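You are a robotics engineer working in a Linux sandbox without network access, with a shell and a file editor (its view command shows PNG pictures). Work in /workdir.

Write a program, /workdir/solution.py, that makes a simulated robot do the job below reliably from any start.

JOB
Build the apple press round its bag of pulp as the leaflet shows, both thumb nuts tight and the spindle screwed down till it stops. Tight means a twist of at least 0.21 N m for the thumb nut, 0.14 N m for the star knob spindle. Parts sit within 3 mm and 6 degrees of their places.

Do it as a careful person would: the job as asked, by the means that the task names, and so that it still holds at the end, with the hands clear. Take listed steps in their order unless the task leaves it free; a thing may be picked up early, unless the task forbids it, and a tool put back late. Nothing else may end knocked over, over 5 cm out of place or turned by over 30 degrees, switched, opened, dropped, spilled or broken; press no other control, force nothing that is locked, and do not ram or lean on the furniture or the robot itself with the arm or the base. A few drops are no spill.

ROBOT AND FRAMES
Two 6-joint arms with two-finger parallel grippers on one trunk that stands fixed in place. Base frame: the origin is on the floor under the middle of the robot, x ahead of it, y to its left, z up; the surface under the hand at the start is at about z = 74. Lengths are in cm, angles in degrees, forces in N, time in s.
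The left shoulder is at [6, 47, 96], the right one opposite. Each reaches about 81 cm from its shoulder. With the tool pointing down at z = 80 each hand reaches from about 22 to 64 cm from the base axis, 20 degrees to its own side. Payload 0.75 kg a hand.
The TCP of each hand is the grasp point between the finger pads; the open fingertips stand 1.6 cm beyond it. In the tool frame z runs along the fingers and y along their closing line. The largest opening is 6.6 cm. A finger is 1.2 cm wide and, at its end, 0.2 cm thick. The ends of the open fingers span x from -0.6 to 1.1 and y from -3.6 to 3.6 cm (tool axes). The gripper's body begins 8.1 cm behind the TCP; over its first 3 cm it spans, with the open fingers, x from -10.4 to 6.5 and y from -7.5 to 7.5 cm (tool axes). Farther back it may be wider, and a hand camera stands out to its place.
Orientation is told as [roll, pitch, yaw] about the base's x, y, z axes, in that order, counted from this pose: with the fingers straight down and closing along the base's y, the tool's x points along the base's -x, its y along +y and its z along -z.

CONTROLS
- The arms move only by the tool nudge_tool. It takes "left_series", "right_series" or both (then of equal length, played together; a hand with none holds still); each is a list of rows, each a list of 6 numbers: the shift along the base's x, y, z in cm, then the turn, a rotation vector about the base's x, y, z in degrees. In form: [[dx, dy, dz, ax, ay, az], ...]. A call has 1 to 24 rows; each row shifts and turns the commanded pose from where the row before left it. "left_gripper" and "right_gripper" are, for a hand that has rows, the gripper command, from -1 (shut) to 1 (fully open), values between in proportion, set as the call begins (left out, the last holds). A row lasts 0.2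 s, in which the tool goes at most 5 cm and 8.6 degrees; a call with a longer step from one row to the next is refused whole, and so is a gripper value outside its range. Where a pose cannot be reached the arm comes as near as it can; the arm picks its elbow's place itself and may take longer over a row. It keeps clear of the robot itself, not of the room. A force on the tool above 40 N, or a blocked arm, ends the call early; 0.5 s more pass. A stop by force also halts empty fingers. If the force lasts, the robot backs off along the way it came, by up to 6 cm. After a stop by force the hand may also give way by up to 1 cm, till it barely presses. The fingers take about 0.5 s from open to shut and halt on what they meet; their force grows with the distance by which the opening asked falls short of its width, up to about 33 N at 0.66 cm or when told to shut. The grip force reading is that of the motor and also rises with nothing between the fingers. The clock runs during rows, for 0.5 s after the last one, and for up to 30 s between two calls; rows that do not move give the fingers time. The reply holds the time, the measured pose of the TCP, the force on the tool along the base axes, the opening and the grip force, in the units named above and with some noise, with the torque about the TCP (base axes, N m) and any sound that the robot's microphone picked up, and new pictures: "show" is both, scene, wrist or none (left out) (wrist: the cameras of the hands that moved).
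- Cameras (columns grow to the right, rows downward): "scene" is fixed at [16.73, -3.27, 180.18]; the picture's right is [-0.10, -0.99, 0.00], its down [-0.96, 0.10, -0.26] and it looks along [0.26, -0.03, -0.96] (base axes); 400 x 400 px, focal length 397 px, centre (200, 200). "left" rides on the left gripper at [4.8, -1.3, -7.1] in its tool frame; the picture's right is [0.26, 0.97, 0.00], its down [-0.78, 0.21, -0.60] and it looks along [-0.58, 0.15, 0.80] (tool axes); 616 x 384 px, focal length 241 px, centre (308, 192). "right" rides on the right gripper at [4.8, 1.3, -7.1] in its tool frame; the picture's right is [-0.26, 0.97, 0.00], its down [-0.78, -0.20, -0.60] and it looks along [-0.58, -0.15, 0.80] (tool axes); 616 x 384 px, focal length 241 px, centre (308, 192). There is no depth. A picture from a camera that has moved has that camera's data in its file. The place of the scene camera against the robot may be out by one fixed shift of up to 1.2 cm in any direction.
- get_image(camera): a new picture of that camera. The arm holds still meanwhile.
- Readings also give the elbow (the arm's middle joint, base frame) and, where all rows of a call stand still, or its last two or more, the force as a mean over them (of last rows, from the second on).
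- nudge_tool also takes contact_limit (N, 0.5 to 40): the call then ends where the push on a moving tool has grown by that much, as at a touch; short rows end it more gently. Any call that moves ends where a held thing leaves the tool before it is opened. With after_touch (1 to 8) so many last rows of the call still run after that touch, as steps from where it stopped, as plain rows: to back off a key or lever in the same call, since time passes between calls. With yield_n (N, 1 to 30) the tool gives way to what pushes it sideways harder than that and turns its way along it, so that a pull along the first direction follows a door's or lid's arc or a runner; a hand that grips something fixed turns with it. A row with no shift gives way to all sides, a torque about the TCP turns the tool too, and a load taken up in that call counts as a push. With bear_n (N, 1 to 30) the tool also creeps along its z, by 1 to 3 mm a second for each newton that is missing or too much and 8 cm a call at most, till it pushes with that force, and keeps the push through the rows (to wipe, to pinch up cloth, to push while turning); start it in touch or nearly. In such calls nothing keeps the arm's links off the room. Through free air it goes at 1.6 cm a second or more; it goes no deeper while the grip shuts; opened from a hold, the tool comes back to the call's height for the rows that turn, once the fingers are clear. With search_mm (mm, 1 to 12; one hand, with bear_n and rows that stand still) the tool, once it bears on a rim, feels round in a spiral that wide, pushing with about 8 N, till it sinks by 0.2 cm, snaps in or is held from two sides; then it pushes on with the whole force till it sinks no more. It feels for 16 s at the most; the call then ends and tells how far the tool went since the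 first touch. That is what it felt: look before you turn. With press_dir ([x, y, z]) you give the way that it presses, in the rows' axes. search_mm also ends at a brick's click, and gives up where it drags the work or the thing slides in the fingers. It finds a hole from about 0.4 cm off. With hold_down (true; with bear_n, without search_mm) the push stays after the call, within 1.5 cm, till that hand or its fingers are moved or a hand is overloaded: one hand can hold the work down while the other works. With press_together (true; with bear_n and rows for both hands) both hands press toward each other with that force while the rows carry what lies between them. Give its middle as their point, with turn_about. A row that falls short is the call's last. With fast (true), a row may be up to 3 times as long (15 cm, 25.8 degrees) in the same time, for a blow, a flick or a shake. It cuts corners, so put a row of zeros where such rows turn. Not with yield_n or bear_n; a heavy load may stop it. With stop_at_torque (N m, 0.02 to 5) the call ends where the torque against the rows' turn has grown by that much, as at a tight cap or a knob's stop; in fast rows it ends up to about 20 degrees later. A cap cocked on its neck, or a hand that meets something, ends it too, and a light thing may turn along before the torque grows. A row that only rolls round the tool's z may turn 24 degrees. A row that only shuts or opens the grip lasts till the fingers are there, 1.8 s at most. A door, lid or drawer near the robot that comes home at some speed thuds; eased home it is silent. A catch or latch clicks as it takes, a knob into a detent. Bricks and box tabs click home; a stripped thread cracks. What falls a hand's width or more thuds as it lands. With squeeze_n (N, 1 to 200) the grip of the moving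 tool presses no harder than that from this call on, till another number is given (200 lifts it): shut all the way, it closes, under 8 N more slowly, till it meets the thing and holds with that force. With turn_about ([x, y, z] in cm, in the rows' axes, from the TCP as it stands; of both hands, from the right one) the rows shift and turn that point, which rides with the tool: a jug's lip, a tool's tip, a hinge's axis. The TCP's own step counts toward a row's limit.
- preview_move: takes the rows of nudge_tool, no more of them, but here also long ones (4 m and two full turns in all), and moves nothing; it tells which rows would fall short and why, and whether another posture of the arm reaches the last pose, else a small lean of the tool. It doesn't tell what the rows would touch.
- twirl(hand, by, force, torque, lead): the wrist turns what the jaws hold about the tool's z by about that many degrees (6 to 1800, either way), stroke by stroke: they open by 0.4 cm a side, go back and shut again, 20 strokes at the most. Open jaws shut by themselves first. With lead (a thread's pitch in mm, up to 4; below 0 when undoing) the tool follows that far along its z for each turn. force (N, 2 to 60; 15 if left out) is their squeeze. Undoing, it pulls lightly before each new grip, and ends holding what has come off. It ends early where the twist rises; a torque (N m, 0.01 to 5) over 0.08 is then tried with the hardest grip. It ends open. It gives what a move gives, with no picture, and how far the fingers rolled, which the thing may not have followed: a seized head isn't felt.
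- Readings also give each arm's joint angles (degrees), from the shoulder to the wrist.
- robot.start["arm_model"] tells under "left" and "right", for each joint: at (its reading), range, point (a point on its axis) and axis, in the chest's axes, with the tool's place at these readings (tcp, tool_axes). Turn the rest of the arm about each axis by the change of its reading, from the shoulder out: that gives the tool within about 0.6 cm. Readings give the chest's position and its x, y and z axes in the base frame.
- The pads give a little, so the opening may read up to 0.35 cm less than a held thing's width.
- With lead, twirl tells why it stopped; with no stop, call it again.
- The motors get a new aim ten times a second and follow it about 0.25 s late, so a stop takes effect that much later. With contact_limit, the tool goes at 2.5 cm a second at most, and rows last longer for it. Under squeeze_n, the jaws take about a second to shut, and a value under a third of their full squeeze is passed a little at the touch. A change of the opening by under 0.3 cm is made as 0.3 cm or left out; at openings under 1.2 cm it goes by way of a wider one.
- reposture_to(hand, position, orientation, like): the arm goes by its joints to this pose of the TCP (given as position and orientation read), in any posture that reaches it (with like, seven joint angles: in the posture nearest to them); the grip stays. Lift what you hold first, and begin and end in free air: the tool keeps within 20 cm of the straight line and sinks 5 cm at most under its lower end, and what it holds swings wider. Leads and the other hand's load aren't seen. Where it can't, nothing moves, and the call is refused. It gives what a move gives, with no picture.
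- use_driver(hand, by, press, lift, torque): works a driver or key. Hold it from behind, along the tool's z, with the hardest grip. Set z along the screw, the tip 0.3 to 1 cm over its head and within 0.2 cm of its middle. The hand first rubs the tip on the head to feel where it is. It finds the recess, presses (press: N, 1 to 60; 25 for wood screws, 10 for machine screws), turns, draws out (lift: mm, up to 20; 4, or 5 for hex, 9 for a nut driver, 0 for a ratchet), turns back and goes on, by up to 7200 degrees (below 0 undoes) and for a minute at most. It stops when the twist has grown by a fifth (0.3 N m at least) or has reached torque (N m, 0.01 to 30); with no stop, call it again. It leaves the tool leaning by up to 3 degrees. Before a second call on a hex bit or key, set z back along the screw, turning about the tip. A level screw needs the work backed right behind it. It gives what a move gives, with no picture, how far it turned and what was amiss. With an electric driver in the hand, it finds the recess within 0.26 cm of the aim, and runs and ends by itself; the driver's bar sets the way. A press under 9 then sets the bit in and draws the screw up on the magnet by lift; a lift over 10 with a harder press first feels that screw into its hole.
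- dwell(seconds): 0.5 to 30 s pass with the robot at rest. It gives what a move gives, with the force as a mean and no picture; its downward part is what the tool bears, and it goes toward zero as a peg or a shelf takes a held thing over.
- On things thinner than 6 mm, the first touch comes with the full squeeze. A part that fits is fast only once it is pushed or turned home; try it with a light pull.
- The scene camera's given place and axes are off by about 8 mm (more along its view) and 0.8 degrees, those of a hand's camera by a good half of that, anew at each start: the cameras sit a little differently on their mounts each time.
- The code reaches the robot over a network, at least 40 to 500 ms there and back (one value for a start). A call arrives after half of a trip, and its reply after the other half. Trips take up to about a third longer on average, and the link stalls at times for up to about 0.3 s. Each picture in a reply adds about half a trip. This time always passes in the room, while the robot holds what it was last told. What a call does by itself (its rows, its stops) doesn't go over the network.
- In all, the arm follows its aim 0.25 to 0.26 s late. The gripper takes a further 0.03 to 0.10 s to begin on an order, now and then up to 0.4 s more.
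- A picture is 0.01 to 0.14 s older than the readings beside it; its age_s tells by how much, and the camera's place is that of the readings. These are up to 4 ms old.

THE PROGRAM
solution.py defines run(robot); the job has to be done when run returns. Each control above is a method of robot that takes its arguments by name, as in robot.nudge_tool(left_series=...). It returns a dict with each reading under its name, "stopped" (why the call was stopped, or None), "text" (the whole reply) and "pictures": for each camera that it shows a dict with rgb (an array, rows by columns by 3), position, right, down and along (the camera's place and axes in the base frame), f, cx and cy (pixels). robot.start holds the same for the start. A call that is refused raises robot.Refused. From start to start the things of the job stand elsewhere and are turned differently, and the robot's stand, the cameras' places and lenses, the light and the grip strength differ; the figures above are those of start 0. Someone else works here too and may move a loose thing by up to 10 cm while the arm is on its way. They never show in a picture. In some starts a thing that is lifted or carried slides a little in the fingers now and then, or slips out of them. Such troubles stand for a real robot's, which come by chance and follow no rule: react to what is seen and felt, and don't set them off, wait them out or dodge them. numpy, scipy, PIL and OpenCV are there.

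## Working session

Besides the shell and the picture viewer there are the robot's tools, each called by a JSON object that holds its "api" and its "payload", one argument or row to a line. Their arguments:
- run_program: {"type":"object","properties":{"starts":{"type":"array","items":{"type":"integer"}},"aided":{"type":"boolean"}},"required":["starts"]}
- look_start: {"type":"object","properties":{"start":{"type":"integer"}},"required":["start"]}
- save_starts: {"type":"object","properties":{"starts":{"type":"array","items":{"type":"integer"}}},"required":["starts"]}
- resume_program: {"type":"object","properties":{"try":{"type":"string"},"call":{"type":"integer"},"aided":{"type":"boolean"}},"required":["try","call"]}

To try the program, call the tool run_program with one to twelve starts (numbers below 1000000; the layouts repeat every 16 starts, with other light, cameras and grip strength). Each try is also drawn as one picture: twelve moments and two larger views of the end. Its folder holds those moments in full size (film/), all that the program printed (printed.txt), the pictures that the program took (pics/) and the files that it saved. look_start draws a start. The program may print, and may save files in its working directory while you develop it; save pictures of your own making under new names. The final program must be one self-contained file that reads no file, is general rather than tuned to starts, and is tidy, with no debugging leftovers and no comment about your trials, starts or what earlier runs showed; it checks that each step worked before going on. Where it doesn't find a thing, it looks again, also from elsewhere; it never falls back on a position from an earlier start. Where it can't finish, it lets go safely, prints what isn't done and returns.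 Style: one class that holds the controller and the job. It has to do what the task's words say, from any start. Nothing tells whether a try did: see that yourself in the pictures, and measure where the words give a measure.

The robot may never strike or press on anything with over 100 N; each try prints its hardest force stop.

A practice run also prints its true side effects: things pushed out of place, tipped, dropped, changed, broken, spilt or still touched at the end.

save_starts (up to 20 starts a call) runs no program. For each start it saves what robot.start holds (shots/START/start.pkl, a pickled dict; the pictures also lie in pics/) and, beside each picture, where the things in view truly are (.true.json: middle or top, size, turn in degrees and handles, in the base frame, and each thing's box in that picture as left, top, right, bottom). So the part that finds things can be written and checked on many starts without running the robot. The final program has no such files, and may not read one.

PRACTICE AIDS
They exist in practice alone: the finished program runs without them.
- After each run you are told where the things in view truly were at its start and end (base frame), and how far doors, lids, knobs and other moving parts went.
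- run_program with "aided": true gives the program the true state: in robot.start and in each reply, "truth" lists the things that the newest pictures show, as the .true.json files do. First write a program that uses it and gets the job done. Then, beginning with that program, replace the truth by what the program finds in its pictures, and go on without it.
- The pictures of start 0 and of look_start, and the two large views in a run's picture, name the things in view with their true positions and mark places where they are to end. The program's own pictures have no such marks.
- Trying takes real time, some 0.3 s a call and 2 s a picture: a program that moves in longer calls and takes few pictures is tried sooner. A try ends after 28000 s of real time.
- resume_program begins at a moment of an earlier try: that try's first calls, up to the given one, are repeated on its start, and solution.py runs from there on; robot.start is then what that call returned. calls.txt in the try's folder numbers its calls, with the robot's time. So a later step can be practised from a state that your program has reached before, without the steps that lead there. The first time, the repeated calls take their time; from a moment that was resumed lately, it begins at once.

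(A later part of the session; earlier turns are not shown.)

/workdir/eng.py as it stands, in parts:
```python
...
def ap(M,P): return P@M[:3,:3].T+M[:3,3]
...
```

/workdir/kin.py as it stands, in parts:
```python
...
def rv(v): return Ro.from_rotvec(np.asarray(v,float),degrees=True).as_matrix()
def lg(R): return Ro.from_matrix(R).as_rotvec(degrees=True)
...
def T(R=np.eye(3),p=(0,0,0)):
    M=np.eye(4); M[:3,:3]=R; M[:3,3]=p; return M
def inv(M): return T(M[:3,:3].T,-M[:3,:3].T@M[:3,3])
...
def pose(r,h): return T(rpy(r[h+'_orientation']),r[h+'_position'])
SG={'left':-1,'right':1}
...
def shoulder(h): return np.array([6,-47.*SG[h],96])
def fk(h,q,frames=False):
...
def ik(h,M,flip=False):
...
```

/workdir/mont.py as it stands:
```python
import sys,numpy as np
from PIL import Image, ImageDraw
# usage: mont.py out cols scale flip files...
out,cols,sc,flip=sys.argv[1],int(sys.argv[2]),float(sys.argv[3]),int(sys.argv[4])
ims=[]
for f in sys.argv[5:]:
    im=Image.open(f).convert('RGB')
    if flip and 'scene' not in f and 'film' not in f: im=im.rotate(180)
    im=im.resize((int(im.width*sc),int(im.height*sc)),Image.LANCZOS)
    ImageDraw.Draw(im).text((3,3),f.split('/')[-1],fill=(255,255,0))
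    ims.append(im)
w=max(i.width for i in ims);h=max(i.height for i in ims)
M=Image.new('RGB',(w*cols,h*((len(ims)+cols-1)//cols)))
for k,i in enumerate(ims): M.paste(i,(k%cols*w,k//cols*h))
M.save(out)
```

View /workdir/v/m.png

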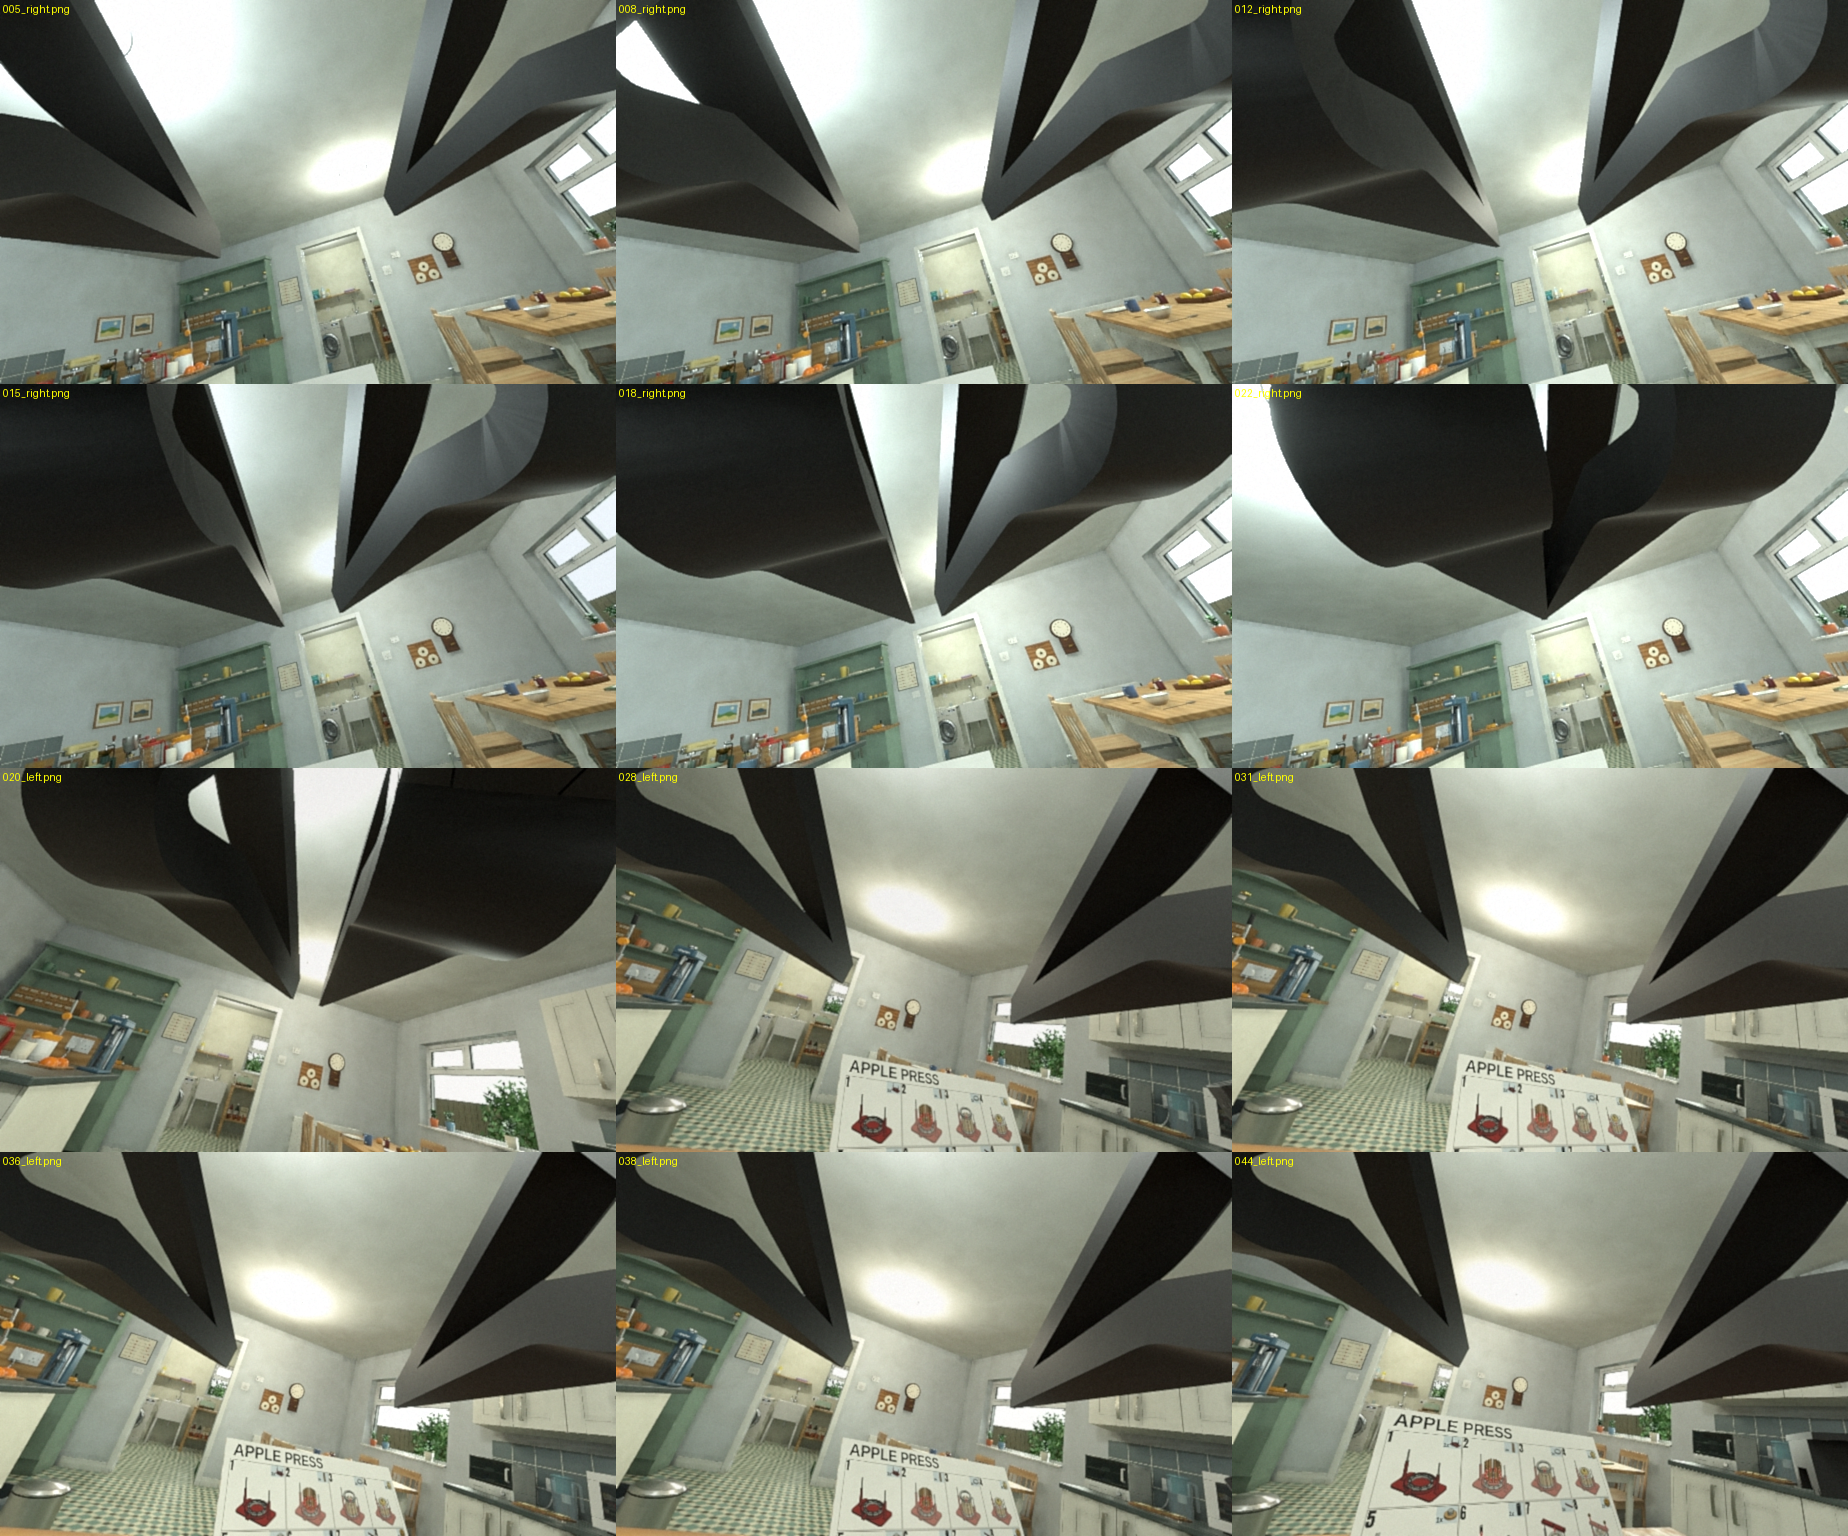

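```bash
cd /workdir && ls runs/004*/pics | grep png | tr '\n' ' '; echo; ls runs/006*/pics | grep png | tr '\n' ' '; python mont.py v/m.png 3 1 1 $(ls runs/004_start0/pics/*t.png | sed -n '3,14p')
```

```text
000_left.png 000_right.png 000_scene.png 090_right.png 092_right.png 095_right.png 097_right.png 100_right.png 102_right.png 106_right.png 108_right.png 111_right.png 113_right.png 116_right.png 120_left.png 122_left.png 124_left.png 128_left.png 130_left.png 133_left.png 135_left.png 139_left.png 
000_left.png 000_right.png 000_scene.png 004_left.png 006_left.png 009_left.png 012_left.png 014_left.png 018_left.png 022_left.png 024_left.png 027_left.png 029_left.png 030_scene.png 
```

View /workdir/v/m.png

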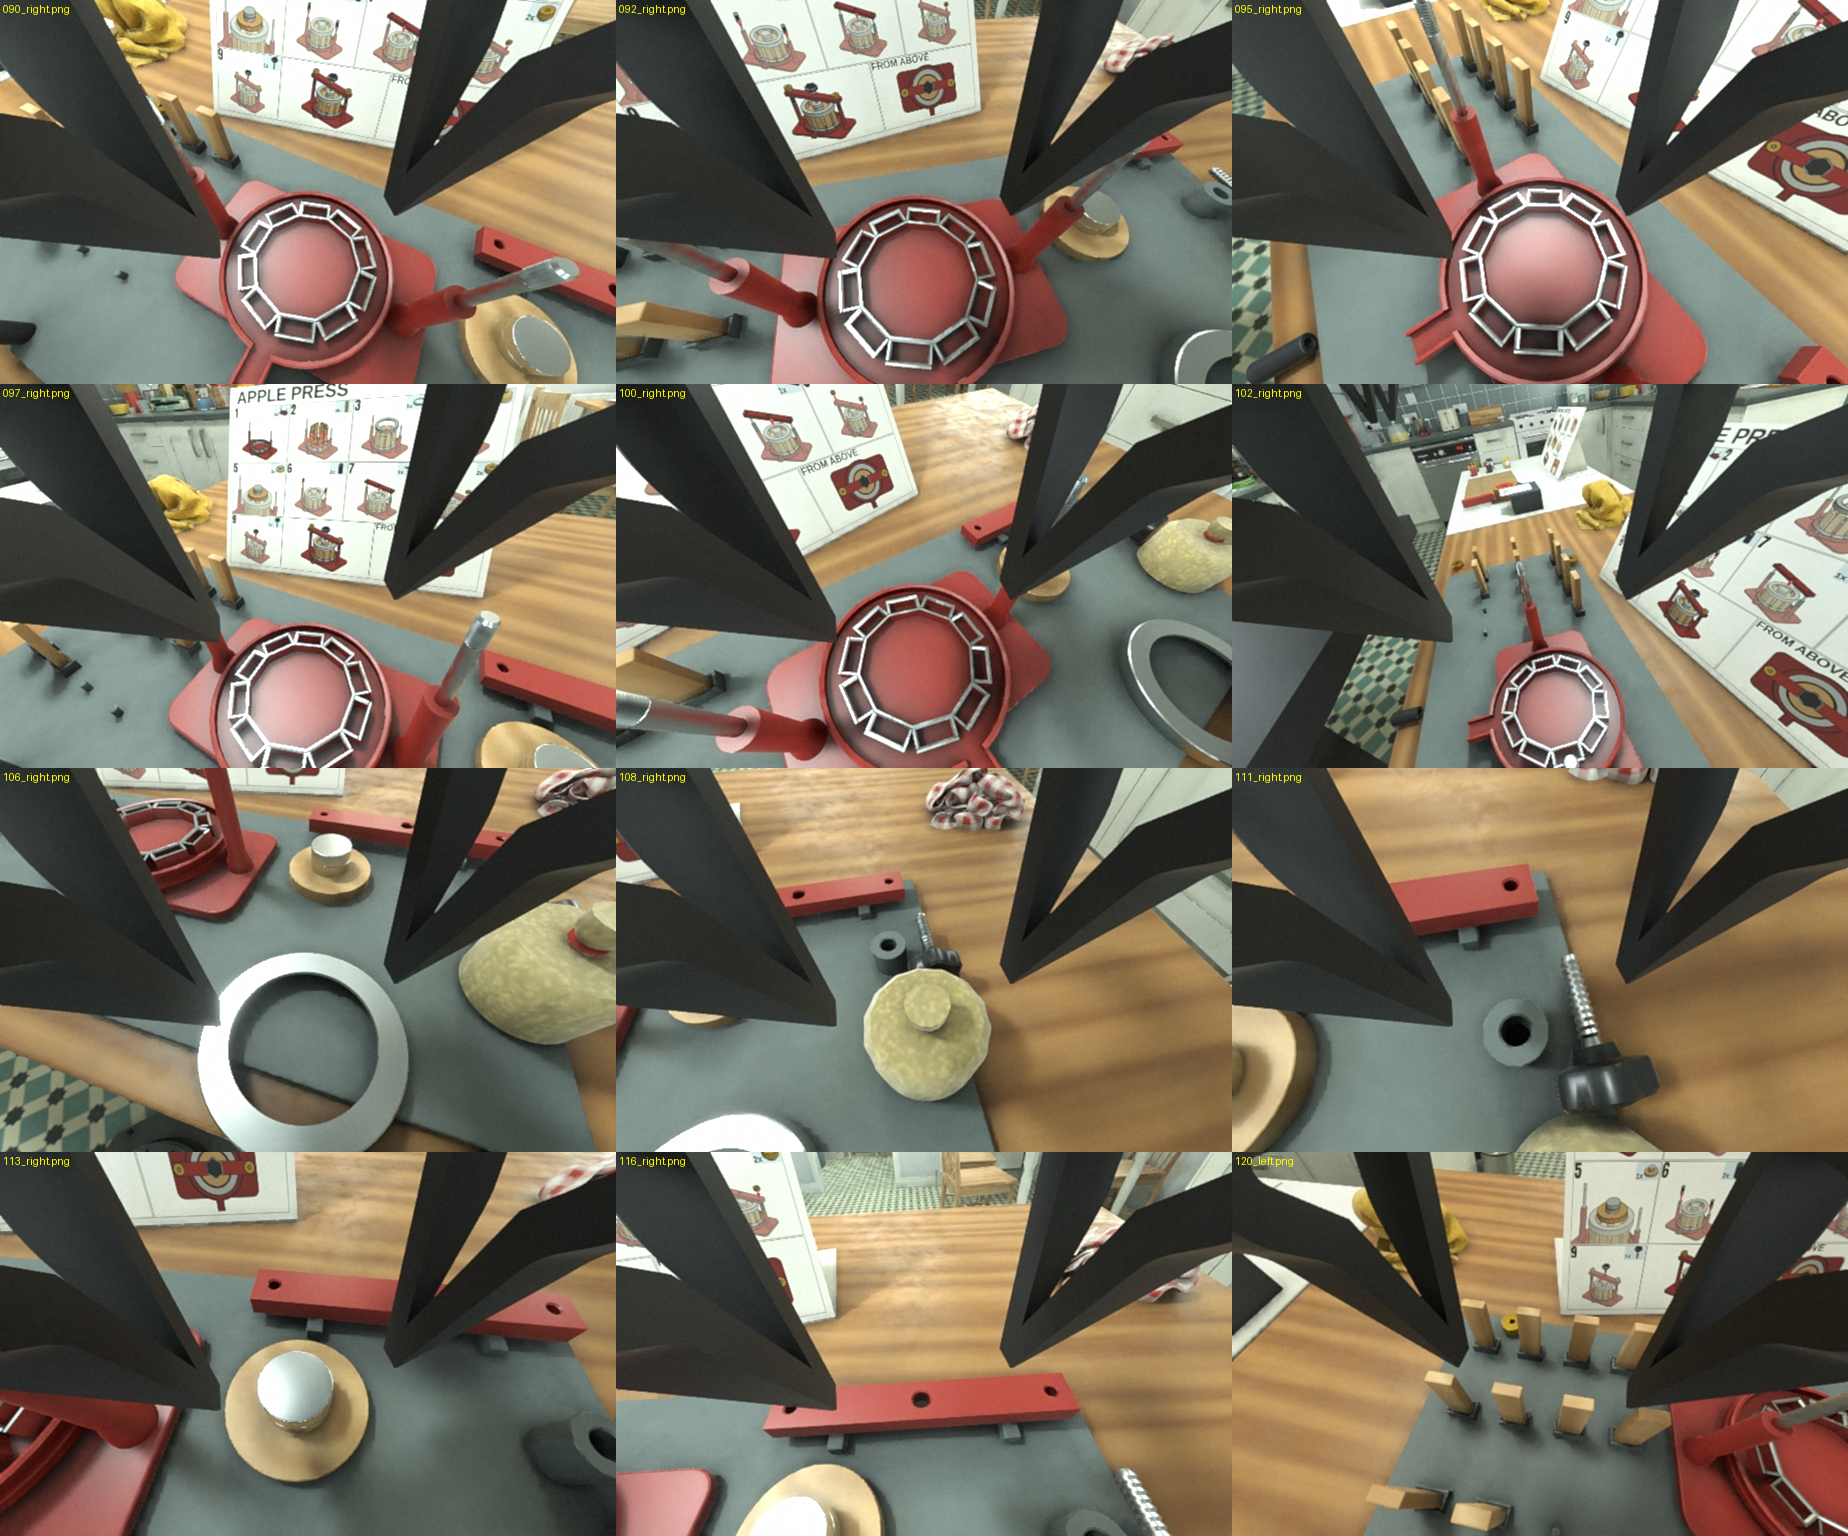

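```bash
cd /workdir && python mont.py v/m.png 3 1 1 $(ls runs/004_start0/pics/*t.png | sed -n '15,22p') runs/006_start0/pics/0{04,09,14,22}_left.png
cat > cal6.py <<'E'
from eng import *
import pickle
from scipy.optimize import least_squares
np.set_printoptions(precision=2,suppress=True,linewidth=170)
G,V=pickle.load(open('cal5.pkl','rb'))
print({k:round(v,3) for k,v in G.items()})
def grav(h,q):
    M,F=fk(h,q,True); s=SG[h]
    ms=[(F[1],[2,0,20],0.8),(F[2],[10,0,0],.32),(F[3],[5,0,0],.41),(F[4],[4,0,0],.12),(F[5],[5,0,0],.6)]
    ax=[F[0][:3,2]*s,F[1][:3,1],F[2][:3,1],F[3][:3,0]*s,F[4][:3,1],F[5][:3,0]*s]
    t=np.zeros(6)
    for i,(Fr,p,m) in enumerate(ms):
        c=ap(Fr,np.array(p,float))
        for j in range(i+2): t[j]+=np.cross(c-F[j][:3,3],[0,0,-9.81*m])@ax[j]/100
    return t
def model(h,q,x,mode,dq):
    d=x[:6].copy(); g=grav(h,q)
    if 'g' in mode: d=d+x[6:12]*g
    if 's' in mode: d=d+x[12:18]*(q-np.array([40,20,70,0,80,0]))/50
    if 'b' in mode: d=d+x[18:24]*np.sign(dq)
    if 'G' in mode: d=d+x[36:42]*np.tanh(g/.05)
    M=fk(h,q+d)
    if 'B' in mode: M=T(p=shoulder(h))@T(rv(x[24:27]),x[27:30])@T(p=-shoulder(h))@M
    if 'T' in mode: M=M@T(rv(x[30:33]),x[33:36])
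    return M
if __name__=='__main__':
  for st in(0,4):
    for h in SG:
        vs=[v for v in V[st] if v['h']==h]
        Q=np.array([ik(h,v['T0']@inv(v['X'])) for v in vs]); Ms=[v['T']@inv(v['X']) for v in vs]
        DQ=np.r_[np.zeros((1,6)),np.diff(Q,axis=0)]
        print(st,h,len(vs))
        for mode in('','g','s','b','gs','gb','gG','B','T','BT','gBT','gsbBT'):
            def res(x,raw=False):
                r=[]
                for q,M,dq in zip(Q,Ms,DQ):
                    A=model(h,q,x,mode,dq); r.append(np.r_[A[:3,3]-M[:3,3],lg(A[:3,:3]@M[:3,:3].T)])
                r=np.array(r)
                return r if raw else np.r_[(r/[.1,.1,.1,.3,.3,.3]).ravel(),x/5]
            x=least_squares(res,np.zeros(42),loss='soft_l1').x; r=res(x,True)
            print('  %6s'%mode,1.48*np.median(abs(r),0),x[:6],*[x[a:a+6] for k,a in zip('gsbBTG',range(6,42,6)) if k in mode and len(mode)<3])
E
python cal6.py
```

```text
{'bx': np.float64(47.985), 'by': np.float64(-8.008), 'yaw': 0, 'rc': np.float64(5.344), 'sw': np.float64(1.223), 'st': np.float64(0.64), 'zr': np.float64(78.619), 'py': np.float64(9.8), 'rp': np.float64(0.886), 'zp': np.float64(85.689), 'rr': np.float64(0.378), 'zt': np.float64(92.513), 'tr': np.float64(7.466), 'tz': np.float64(78.376), 'px': np.float64(7.196), 'pyy': np.float64(11.767), 'pz': np.float64(76.012), 'tri': 7.3, 'x0': np.float64(29.024), 'x1': np.float64(61.992), 'y0': np.float64(-46.99), 'y1': np.float64(30.95), 'hx': np.float64(1.723), 'hy': np.float64(3.176), 'hz': np.float64(76.278), 'stz': 83.35, 'stw': np.float64(2.356), 'stt': np.float64(0.973), 'bz': np.float64(76.904), 'ox': 5, 'oy': 5, 'zb': np.float64(74.823)}
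0 left 41
         [0.04 0.04 0.07 0.21 0.13 0.07] [-1.42  0.58 -1.22  2.49  2.64 -5.93]
       g [0.03 0.03 0.02 0.25 0.1  0.07] [-1.42  1.18 -1.28  2.49  2.64 -5.93] [-0.   -0.07 -0.01  0.3   0.69  0.  ]
       s [0.04 0.03 0.03 0.22 0.11 0.05] [-1.42  0.69 -1.36  2.49  2.77 -5.92] [-0.04 -0.    0.28 -0.2  -0.01 -0.06]
       b [0.04 0.04 0.07 0.21 0.15 0.06] [-1.42  0.6  -1.25  2.49  2.66 -5.93] [ 0.   -0.01  0.02 -0.01 -0.04 -0.01]
      gs [0.03 0.03 0.02 0.23 0.13 0.05] [-1.41  1.46 -2.03  2.49  2.71 -5.92] [-0.   -0.12  0.19  0.69  0.62  0.  ] [-0.07  0.52  0.33  0.17  0.29 -0.06]
      gb [0.03 0.03 0.03 0.25 0.11 0.06] [-1.42  1.17 -1.39  2.49  2.66 -5.93] [-0.   -0.07  0.02  0.31  0.58  0.  ] [ 0.    0.01  0.02  0.   -0.02 -0.01]
      gG [0.02 0.03 0.02 0.25 0.11 0.06] [-1.42  0.58 -0.7   2.49  2.64 -5.93] [-0.   -0.07  0.02  0.42  0.9   0.  ] [ 0.    0.58 -0.7  -0.02 -0.04  0.  ]
       B [0.03 0.03 0.02 0.06 0.08 0.03] [-0.35 -0.5  -0.48  2.07  2.46 -5.21] [ 0.08  0.67  0.35  0.53  0.2  -0.09]
       T [0.04 0.03 0.07 0.11 0.16 0.04] [-1.31  0.46 -0.96  2.31  2.31 -2.9 ] [ 0.24  0.24  2.9   0.    0.05 -0.03]
      BT [0.02 0.02 0.02 0.03 0.05 0.03] [-0.31 -0.05 -0.39  2.06  2.36 -2.57] [-0.37  0.26  0.31  0.66  0.18 -0.11] [-0.04  0.19  2.57  0.11 -0.02  0.06]
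     gBT [0.02 0.02 0.02 0.03 0.05 0.03] [-0.3  -0.21  0.16  2.06  2.37 -2.56]
   gsbBT [0.02 0.02 0.02 0.03 0.05 0.03] [-0.29 -0.05  0.04  2.07  2.35 -2.56]
0 right 39
         [0.08 0.05 0.06 0.15 0.1  0.17] [-0.38  1.28 -1.98 -0.16  3.08 -1.92]
       g [0.07 0.04 0.03 0.18 0.15 0.17] [-0.38  1.78 -3.2  -0.19  3.13 -1.92] [ 0.   -0.06  0.34 -0.32  0.81  0.  ]
       s [0.07 0.03 0.04 0.22 0.11 0.1 ] [-0.4   1.36 -2.06 -0.18  3.15 -2.05] [-0.1   0.03  0.32  0.16  0.08 -0.17]
       b [0.08 0.05 0.07 0.15 0.09 0.15] [-0.38  1.29 -1.98 -0.16  3.09 -1.93] [ 0.   -0.01  0.01 -0.02  0.01 -0.04]
      gs [0.05 0.04 0.04 0.13 0.06 0.09] [-0.4   4.82 -7.64 -0.18  3.06 -2.05] [ 0.   -0.55  1.62  2.23  1.27 -0.  ] [-0.16  2.57  0.66  1.43  1.07 -0.2 ]
      gb [0.07 0.05 0.03 0.18 0.17 0.16] [-0.38  1.76 -3.3  -0.2   3.13 -1.93] [-0.   -0.06  0.37 -0.39  0.8  -0.  ] [ 0.    0.    0.02 -0.03  0.03 -0.04]
      gG [0.06 0.05 0.04 0.16 0.13 0.18] [-0.38  0.88 -1.66 -0.18  3.12 -1.92] [ 0.   -0.06  0.37 -0.65  1.26 -0.  ] [ 0.    0.88 -1.66  0.1  -0.07  0.  ]
       B [0.03 0.03 0.04 0.09 0.05 0.03] [ 0.07  0.33 -0.68  0.11  2.57 -1.48] [-0.32 -0.01  0.07  0.61 -0.28 -0.01]
       T [0.04 0.06 0.04 0.07 0.09 0.08] [-0.29  1.06 -1.45 -0.08  2.7  -0.94] [-0.    0.19 -0.94 -0.   -0.15 -0.09]
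      BT [0.03 0.02 0.02 0.02 0.04 0.02] [ 0.04  0.71 -0.52  0.16  2.5  -0.77] [ 0.03 -0.5   0.04  0.65 -0.15 -0.1 ] [-0.05  0.22 -0.77  0.09  0.01  0.02]
     gBT [0.03 0.02 0.03 0.04 0.04 0.02] [ 0.03  0.98  0.59  0.19  2.48 -0.78]
   gsbBT [0.02 0.02 0.02 0.04 0.04 0.03] [ 0.02  1.26 -0.09  0.17  2.61 -0.8 ]
4 left 40
         [0.26 0.24 0.15 0.11 0.2  0.21] [-1.46 -1.24  1.92  4.55 -1.57 -2.66]
       g [0.21 0.16 0.06 0.21 0.39 0.22] [-1.46 -1.81  5.56  4.57 -1.54 -2.65] [-0.    0.07 -1.01  1.15 -0.91  0.  ]
       s [0.07 0.11 0.07 0.15 0.19 0.26] [-1.38 -1.3   2.33  4.51 -1.98 -2.53] [ 0.55 -1.36 -1.65 -0.1  -0.76  0.31]
       b [0.28 0.17 0.14 0.1  0.19 0.2 ] [-1.46 -1.27  1.98  4.55 -1.6  -2.65] [ 0.08 -0.03 -0.12  0.   -0.05  0.09]
      gs [0.04 0.07 0.08 0.11 0.09 0.2 ] [-1.39 -6.   11.76  4.52 -2.01 -2.54] [ 0.    0.74 -2.7   2.09  0.22 -0.  ] [ 0.56 -4.66 -1.86  1.08 -1.36  0.31]
      gb [0.21 0.12 0.07 0.2  0.37 0.22] [-1.45 -1.83  5.42  4.57 -1.55 -2.63] [-0.    0.06 -0.96  1.09 -1.1  -0.  ] [ 0.07 -0.03 -0.07  0.04 -0.1   0.08]
      gG [0.21 0.17 0.07 0.23 0.38 0.21] [-1.46 -0.92  2.79  4.57 -1.56 -2.66] [-0.    0.07 -1.02  1.81 -0.35 -0.  ] [ 0.   -0.92  2.79 -0.13 -0.08  0.  ]
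       B [0.03 0.03 0.03 0.05 0.08 0.05] [-0.75 -0.6  -0.61  4.27 -0.63 -2.62] [ 0.19  0.8   0.75 -0.66  0.29 -0.1 ]
       T [0.12 0.06 0.17 0.09 0.07 0.1 ] [-1.44 -1.15  0.82  4.57 -0.79 -1.28] [ 0.01  0.11  1.28  0.32 -0.03  0.49]
      BT [0.03 0.01 0.02 0.04 0.03 0.04] [-0.74 -0.3  -0.57  4.31 -0.63 -1.31] [-0.1   0.46  0.74 -0.6   0.25 -0.15] [-0.05  0.16  1.31  0.08 -0.01  0.05]
     gBT [0.02 0.01 0.02 0.04 0.04 0.04] [-0.74 -0.11 -0.53  4.3  -0.67 -1.31]
   gsbBT [0.02 0.01 0.02 0.04 0.04 0.05] [-0.74  0.14 -1.02  4.3  -0.6  -1.31]
4 right 35
         [0.09 0.06 0.07 0.22 0.1  0.09] [-1.82  0.44 -1.1   3.86  2.38 -1.51]
       g [0.06 0.06 0.06 0.16 0.14 0.1 ] [-1.83  1.03  3.37  3.92  2.23 -1.52] [-0.   -0.08 -1.27  0.74  1.61  0.  ]
       s [0.08 0.04 0.07 0.14 0.14 0.06] [-1.84  0.34 -1.01  3.93  2.4  -1.52] [-0.11  0.43  0.55 -0.53  0.29 -0.01]
       b [0.07 0.07 0.08 0.16 0.1  0.08] [-1.83  0.44 -1.11  3.88  2.39 -1.52] [-0.01  0.04  0.05 -0.07 -0.01 -0.01]
      gs [0.07 0.04 0.07 0.11 0.15 0.08] [-1.84  2.27  2.83  3.94  2.19 -1.52] [-0.   -0.29 -1.08  4.45  2.03 -0.  ] [-0.15  1.41  0.74  2.21  0.75 -0.02]
      gb [0.06 0.06 0.05 0.15 0.11 0.09] [-1.83  1.12  2.79  3.93  2.26 -1.53] [-0.   -0.09 -1.11  0.74  1.38 -0.  ] [-0.01  0.04  0.03 -0.01 -0.01 -0.  ]
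      gG [0.05 0.06 0.06 0.18 0.17 0.1 ] [-1.83  0.51  1.79  3.93  2.24 -1.52] [-0.   -0.08 -1.33 -0.03  1.73  0.  ] [-0.    0.51  1.79  0.15 -0.03  0.  ]
       B [0.04 0.04 0.03 0.04 0.04 0.04] [-0.52 -0.72 -0.84  3.4   2.25 -0.79] [-0.12  1.01 -0.52  0.41 -0.41 -0.1 ]
       T [0.03 0.03 0.06 0.07 0.13 0.05] [-1.72  0.25 -1.02  3.73  2.19 -0.69] [-0.37  0.21 -0.69  0.09 -0.08  0.11]
      BT [0.02 0.02 0.02 0.02 0.04 0.03] [-0.49 -0.61 -0.69  3.42  2.4  -0.35] [ 0.19  0.61 -0.49  0.61 -0.35 -0.35] [ 0.02  0.14 -0.35  0.1   0.04  0.02]
     gBT [0.02 0.02 0.02 0.02 0.03 0.02] [-0.48 -0.6   0.14  3.45  2.42 -0.33]
   gsbBT [0.02 0.01 0.02 0.03 0.03 0.02] [-0.48 -0.27 -0.29  3.44  2.35 -0.33]
```

View /workdir/v/m.png

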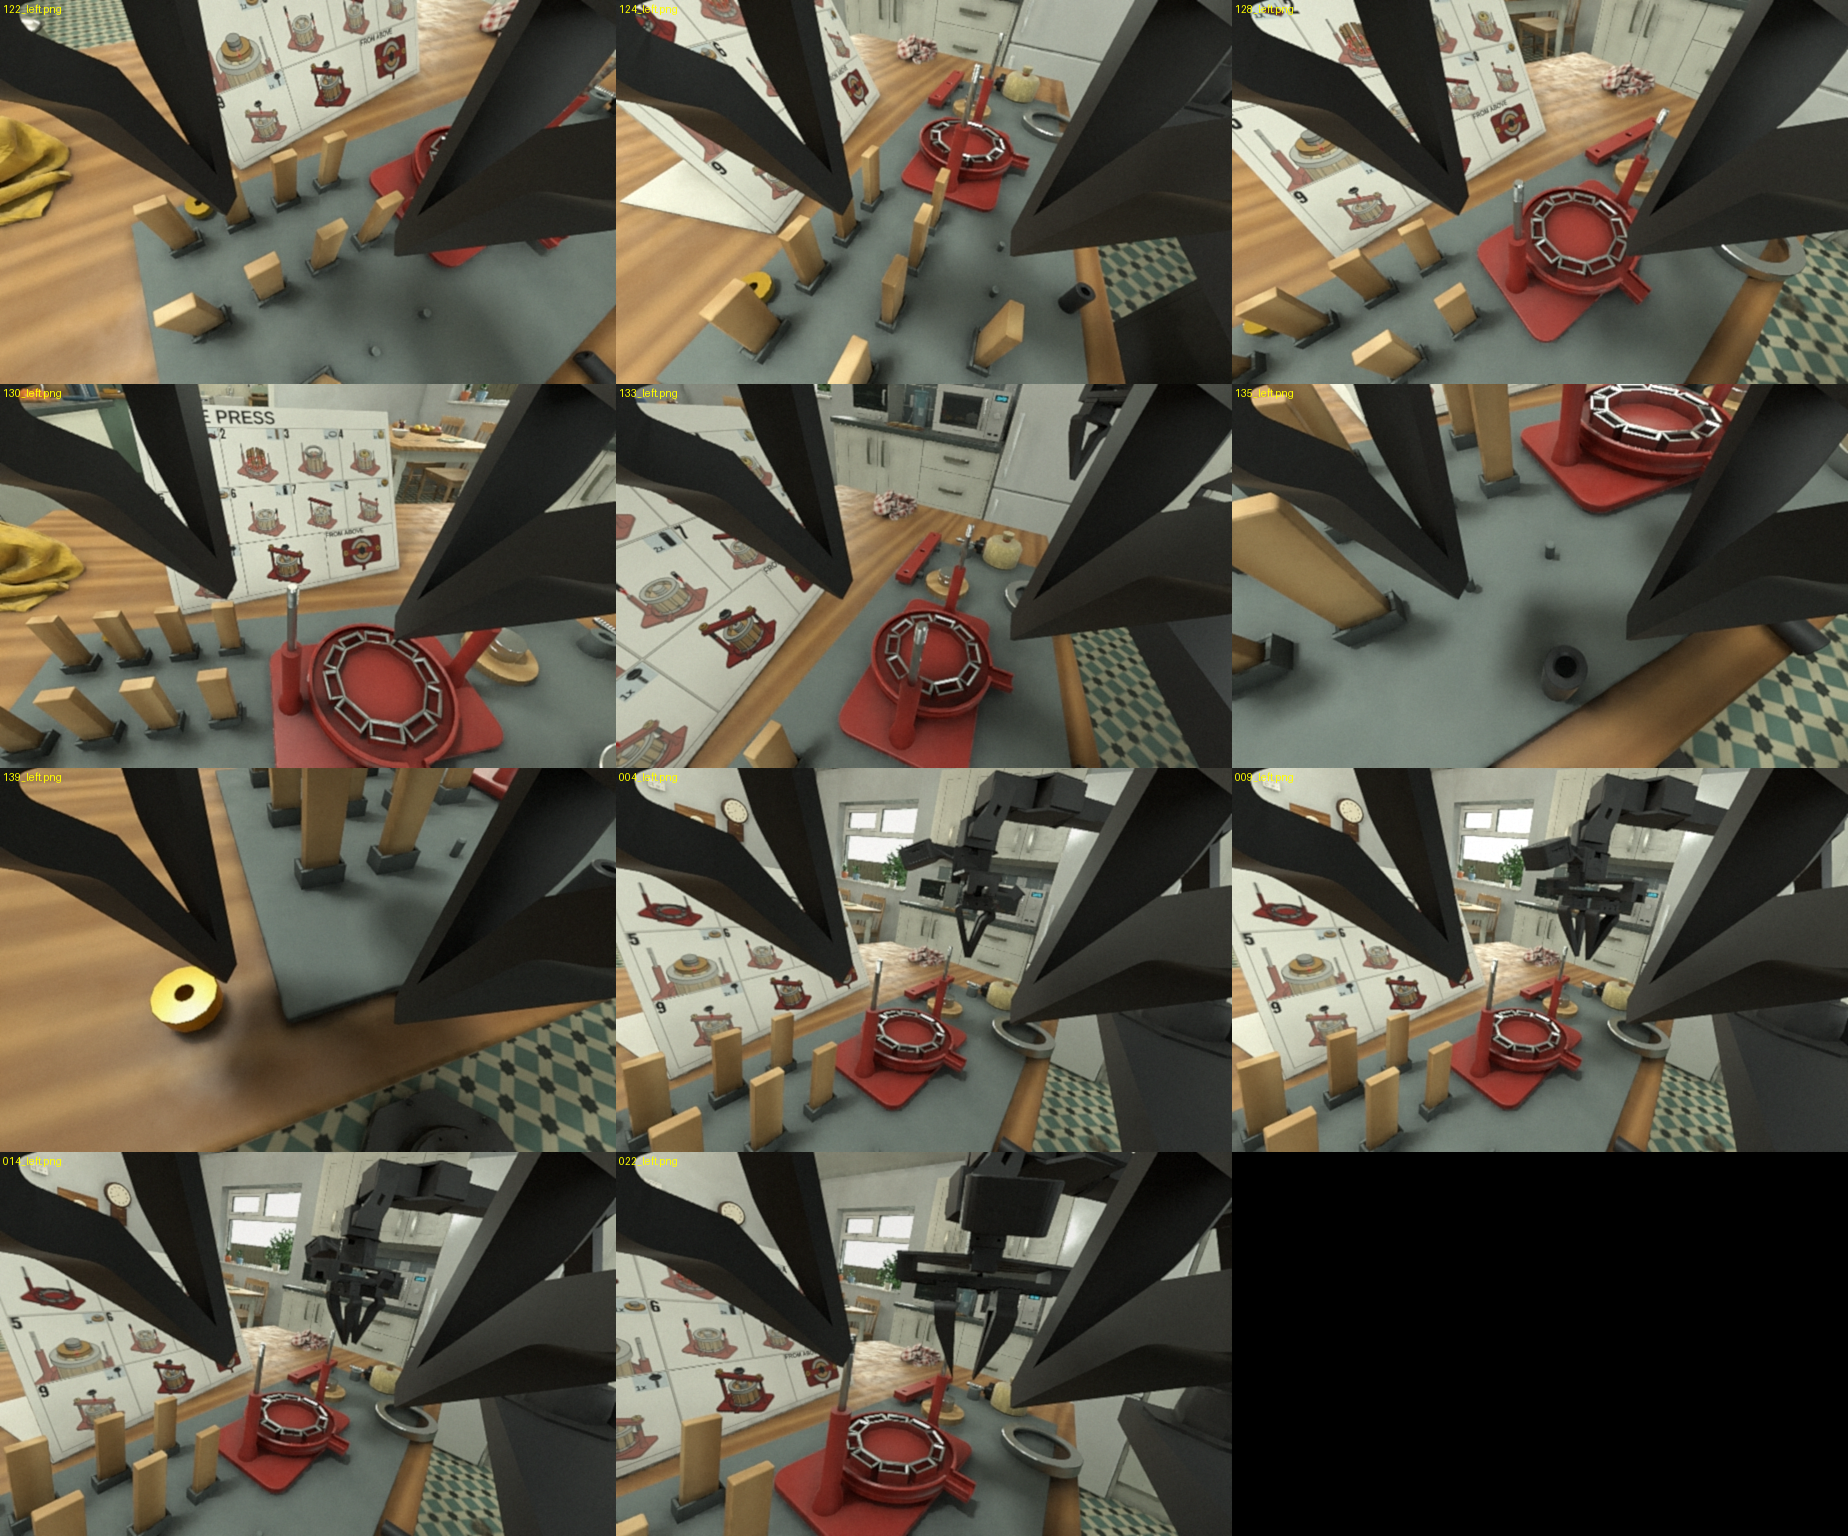

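View /workdir/v/all_scene.png

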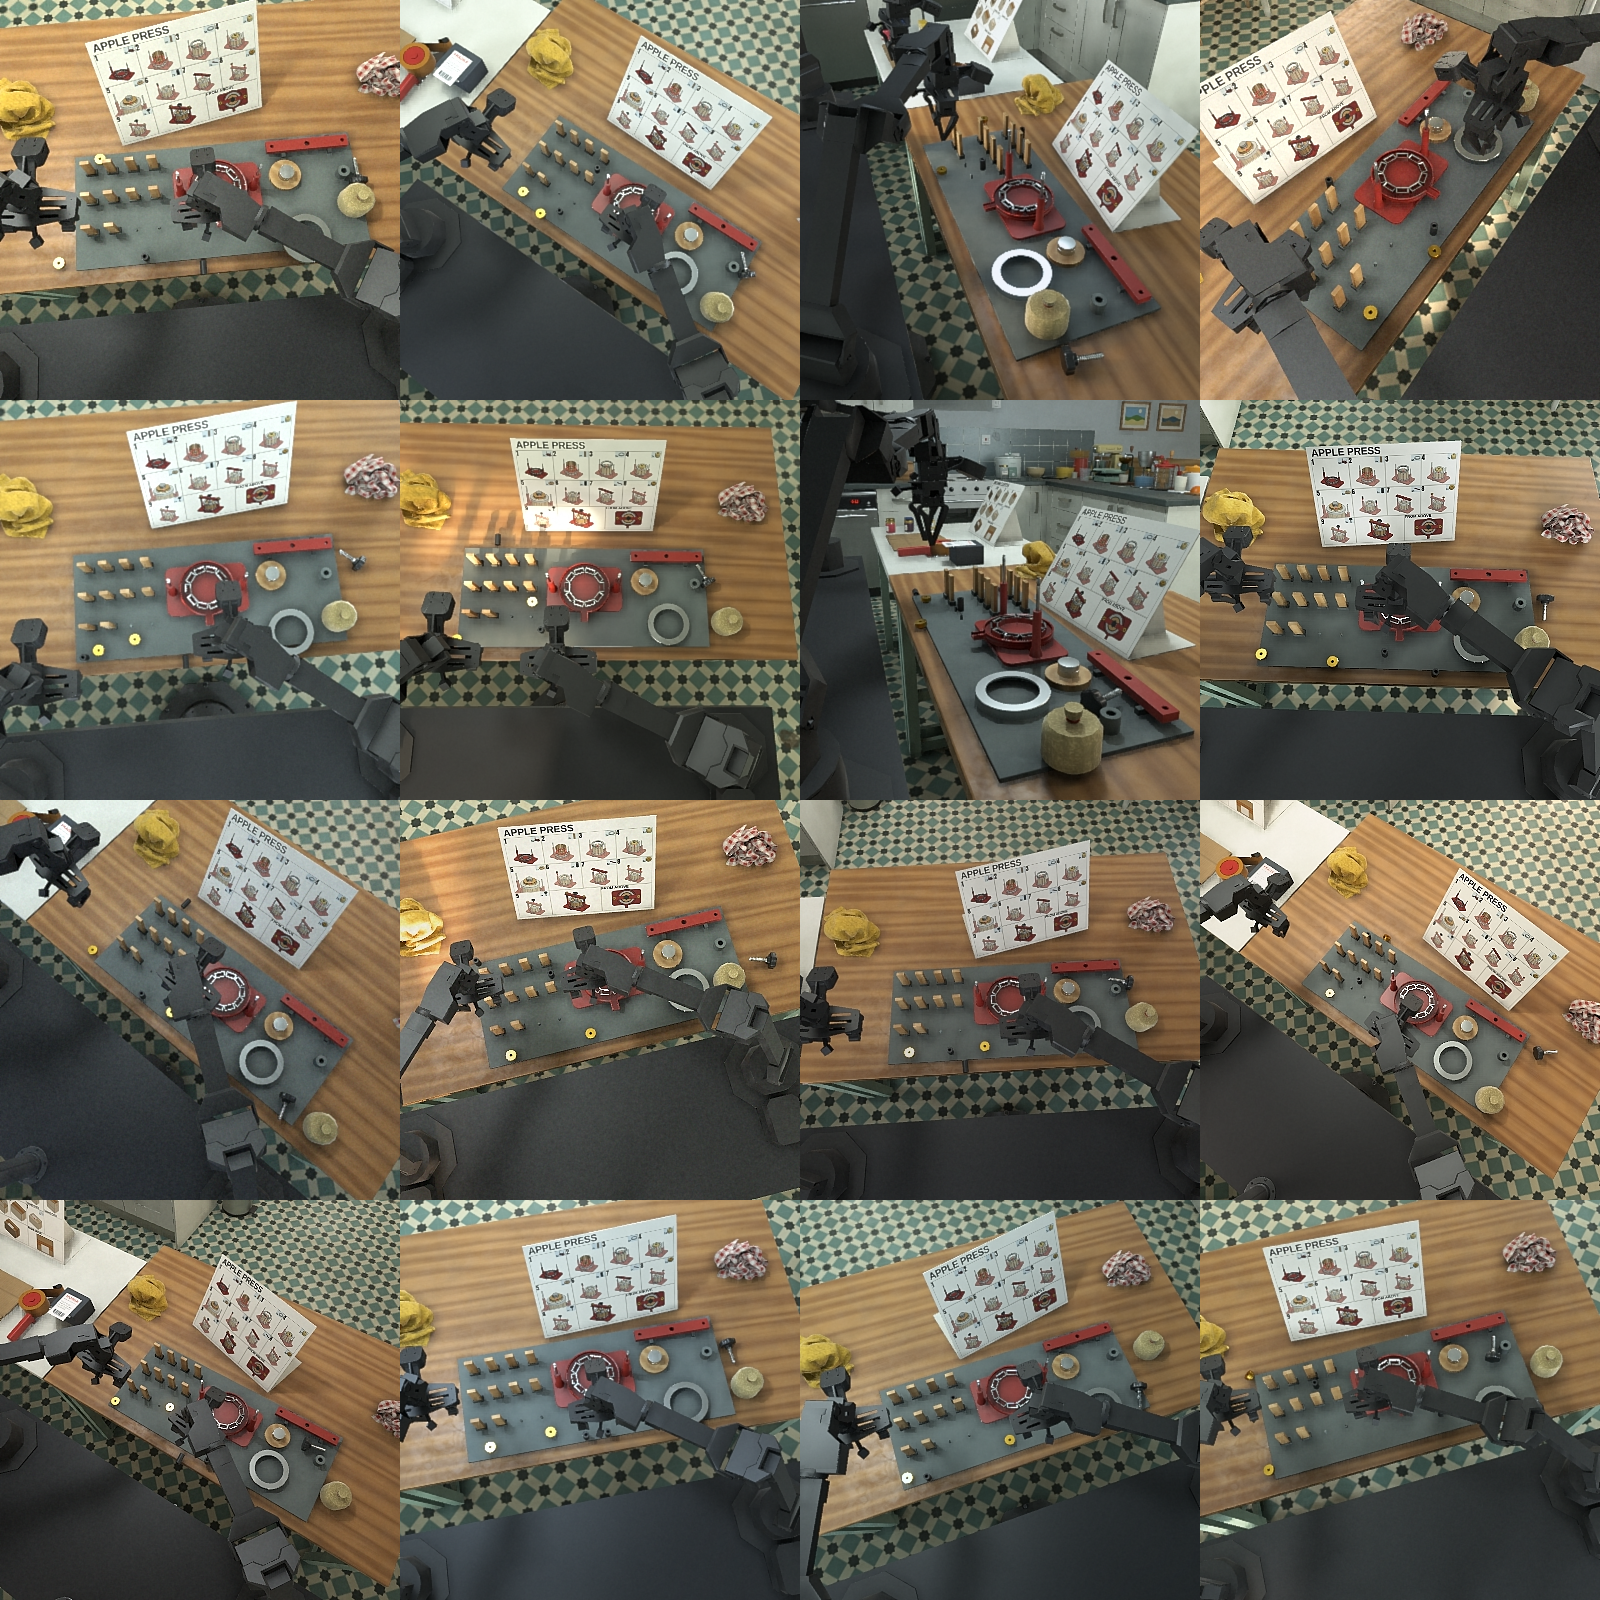

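```bash
cd /workdir && cat > fr1.py <<'E'
from cal6 import grav
from eng import *
import pickle
np.set_printoptions(precision=2,suppress=True,linewidth=170)
for st in(0,4):
    L=pickle.load(open(f'runs/007_start{st}/log.pkl','rb'))['log']; S=pickle.load(open(f'shots/{st}/start.pkl','rb'))
    for h in SG:
        C=pose(S,h); D=[]
        for name,kw,r in L:
            if name!='nudge_tool' or h+'_series' not in kw: continue
            for row in kw[h+'_series']: C=T(rv(row[3:])@C[:3,:3],C[:3,3]+row[:3])
            D.append((ik(h,C),ik(h,pose(r,h)),not any(kw[h+'_series'][-1]),r[h+'_contact_force'],r[h+'_ft_torque']))
        qc=np.array([d[0] for d in D]); qm=np.array([d[1] for d in D]); ok=np.array([d[2] for d in D])[1:]
        dq=np.diff(qm,axis=0); e=(qc-qm)[1:]; g=np.array([grav(h,q) for q in qm[1:]])
        print(st,h)
        for j in range(6):
            m=ok&(abs(dq[:,j])>.3); s=np.sign(dq[m,j]); A=np.c_[s*0+1,s,g[m,j],abs(g[m,j])*s]
            if j in(0,5): A=A[:,:2]
            x=np.linalg.lstsq(A,e[m,j],rcond=None)[0]; print('  ',j,x,'res',round((e[m,j]-A@x).std(),3),'g',g[m,j].min().round(2),g[m,j].max().round(2),'up',np.percentile(e[m,j][s>0],[5,50,95]),'dn',np.percentile(e[m,j][s<0],[5,50,95]))
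E
python fr1.py | tail -28
```

```text
0 left
   0 [0.19 0.12] res 0.24 g 0.0 0.0 up [-0.12  0.35  0.65] dn [-0.32  0.11  0.37]
   1 [-0.17 -1.06 -0.03  0.25] res 0.438 g 2.17 8.38 up [-0.52  0.55  1.17] dn [-2.06 -0.99 -0.04]
   2 [-3.33 -0.05  0.69  0.19] res 0.772 g 3.33 3.64 up [-1.11 -0.39  0.57] dn [-3.03 -1.59  0.05]
   3 [-0.66 -0.04  3.71  1.78] res 0.37 g -0.31 0.36 up [-1.16 -0.8  -0.22] dn [-1.3  -0.62  0.4 ]
   4 [ 0.22 -0.06 -0.29  1.68] res 0.714 g -0.09 0.39 up [-1.18  0.5   1.34] dn [-0.94 -0.    0.75]
   5 [0.23 0.24] res 0.348 g -0.0 0.0 up [-0.09  0.43  1.23] dn [-0.4  -0.05  0.54]
0 right
   0 [0.41 0.13] res 0.218 g 0.0 0.0 up [0.21 0.56 0.91] dn [0.05 0.25 0.59]
   1 [ 1.79  0.9  -0.44 -0.04] res 0.859 g 2.22 8.18 up [-1.9  -0.89  0.43] dn [-2.91 -2.07 -0.26]
   2 [31.63 -4.09 -8.73  1.3 ] res 1.261 g 3.23 3.62 up [0.07 2.61 3.29] dn [-0.51  1.71  3.76]
   3 [-1.09 -0.15  6.64  7.64] res 0.725 g -0.47 0.2 up [-1.51 -1.26 -0.38] dn [-2.51 -1.32  0.09]
   4 [-2.05 -0.12  4.99  0.77] res 1.325 g -0.14 0.37 up [-3.96 -2.3  -0.05] dn [-3.48 -1.9   0.1 ]
   5 [0.35 0.53] res 0.856 g -0.0 0.0 up [0.07 0.68 2.23] dn [-1.47 -0.04  0.65]
4 left
   0 [0.22 0.09] res 0.243 g 0.0 0.0 up [-0.24  0.38  0.72] dn [-0.05  0.14  0.31]
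   1 [ 1.76  0.26 -0.4   0.07] res 0.776 g 2.18 8.42 up [-2.66 -0.45  0.52] dn [-3.5  -1.53 -0.49]
   2 [ 36.33 -15.31 -10.48   4.58] res 0.962 g 3.21 3.65 up [-0.49  0.31  2.73] dn [-2.03  0.14  4.49]
   3 [-0.53 -0.17  4.14  2.82] res 0.386 g -0.35 0.33 up [-1.16 -0.74 -0.31] dn [-1.2   0.04  0.46]
   4 [-0.75 -0.42  5.71  5.81] res 0.874 g -0.09 0.42 up [-3.13 -0.51  0.57] dn [-2.23 -0.54  0.43]
   5 [0.31 0.33] res 0.361 g -0.0 0.0 up [0.06 0.6  1.32] dn [-0.33 -0.17  0.53]
4 right
   0 [0.48 0.14] res 0.252 g 0.0 0.0 up [0.16 0.77 0.93] dn [0.03 0.33 0.68]
   1 [ 5.09  4.16 -0.76 -0.47] res 0.953 g 2.18 8.61 up [-2.56 -0.58  0.94] dn [-2.53 -0.7  -0.17]
   2 [ 60.78 -12.27 -16.93   3.59] res 1.295 g 3.41 3.68 up [-0.57  0.53  2.64] dn [-1.8   1.16  4.58]
   3 [-1.07 -0.09  3.09  3.1 ] res 0.485 g -0.48 0.27 up [-1.49 -1.23 -0.7 ] dn [-2.31 -1.22 -0.18]
   4 [-3.01 -0.3  13.67  3.91] res 1.313 g -0.01 0.37 up [-4.04 -2.44  0.72] dn [-3.41 -0.98  0.53]
   5 [0.42 0.6 ] res 0.732 g -0.0 0.0 up [0.34 0.9  1.98] dn [-1.59 -0.1   0.71]
```

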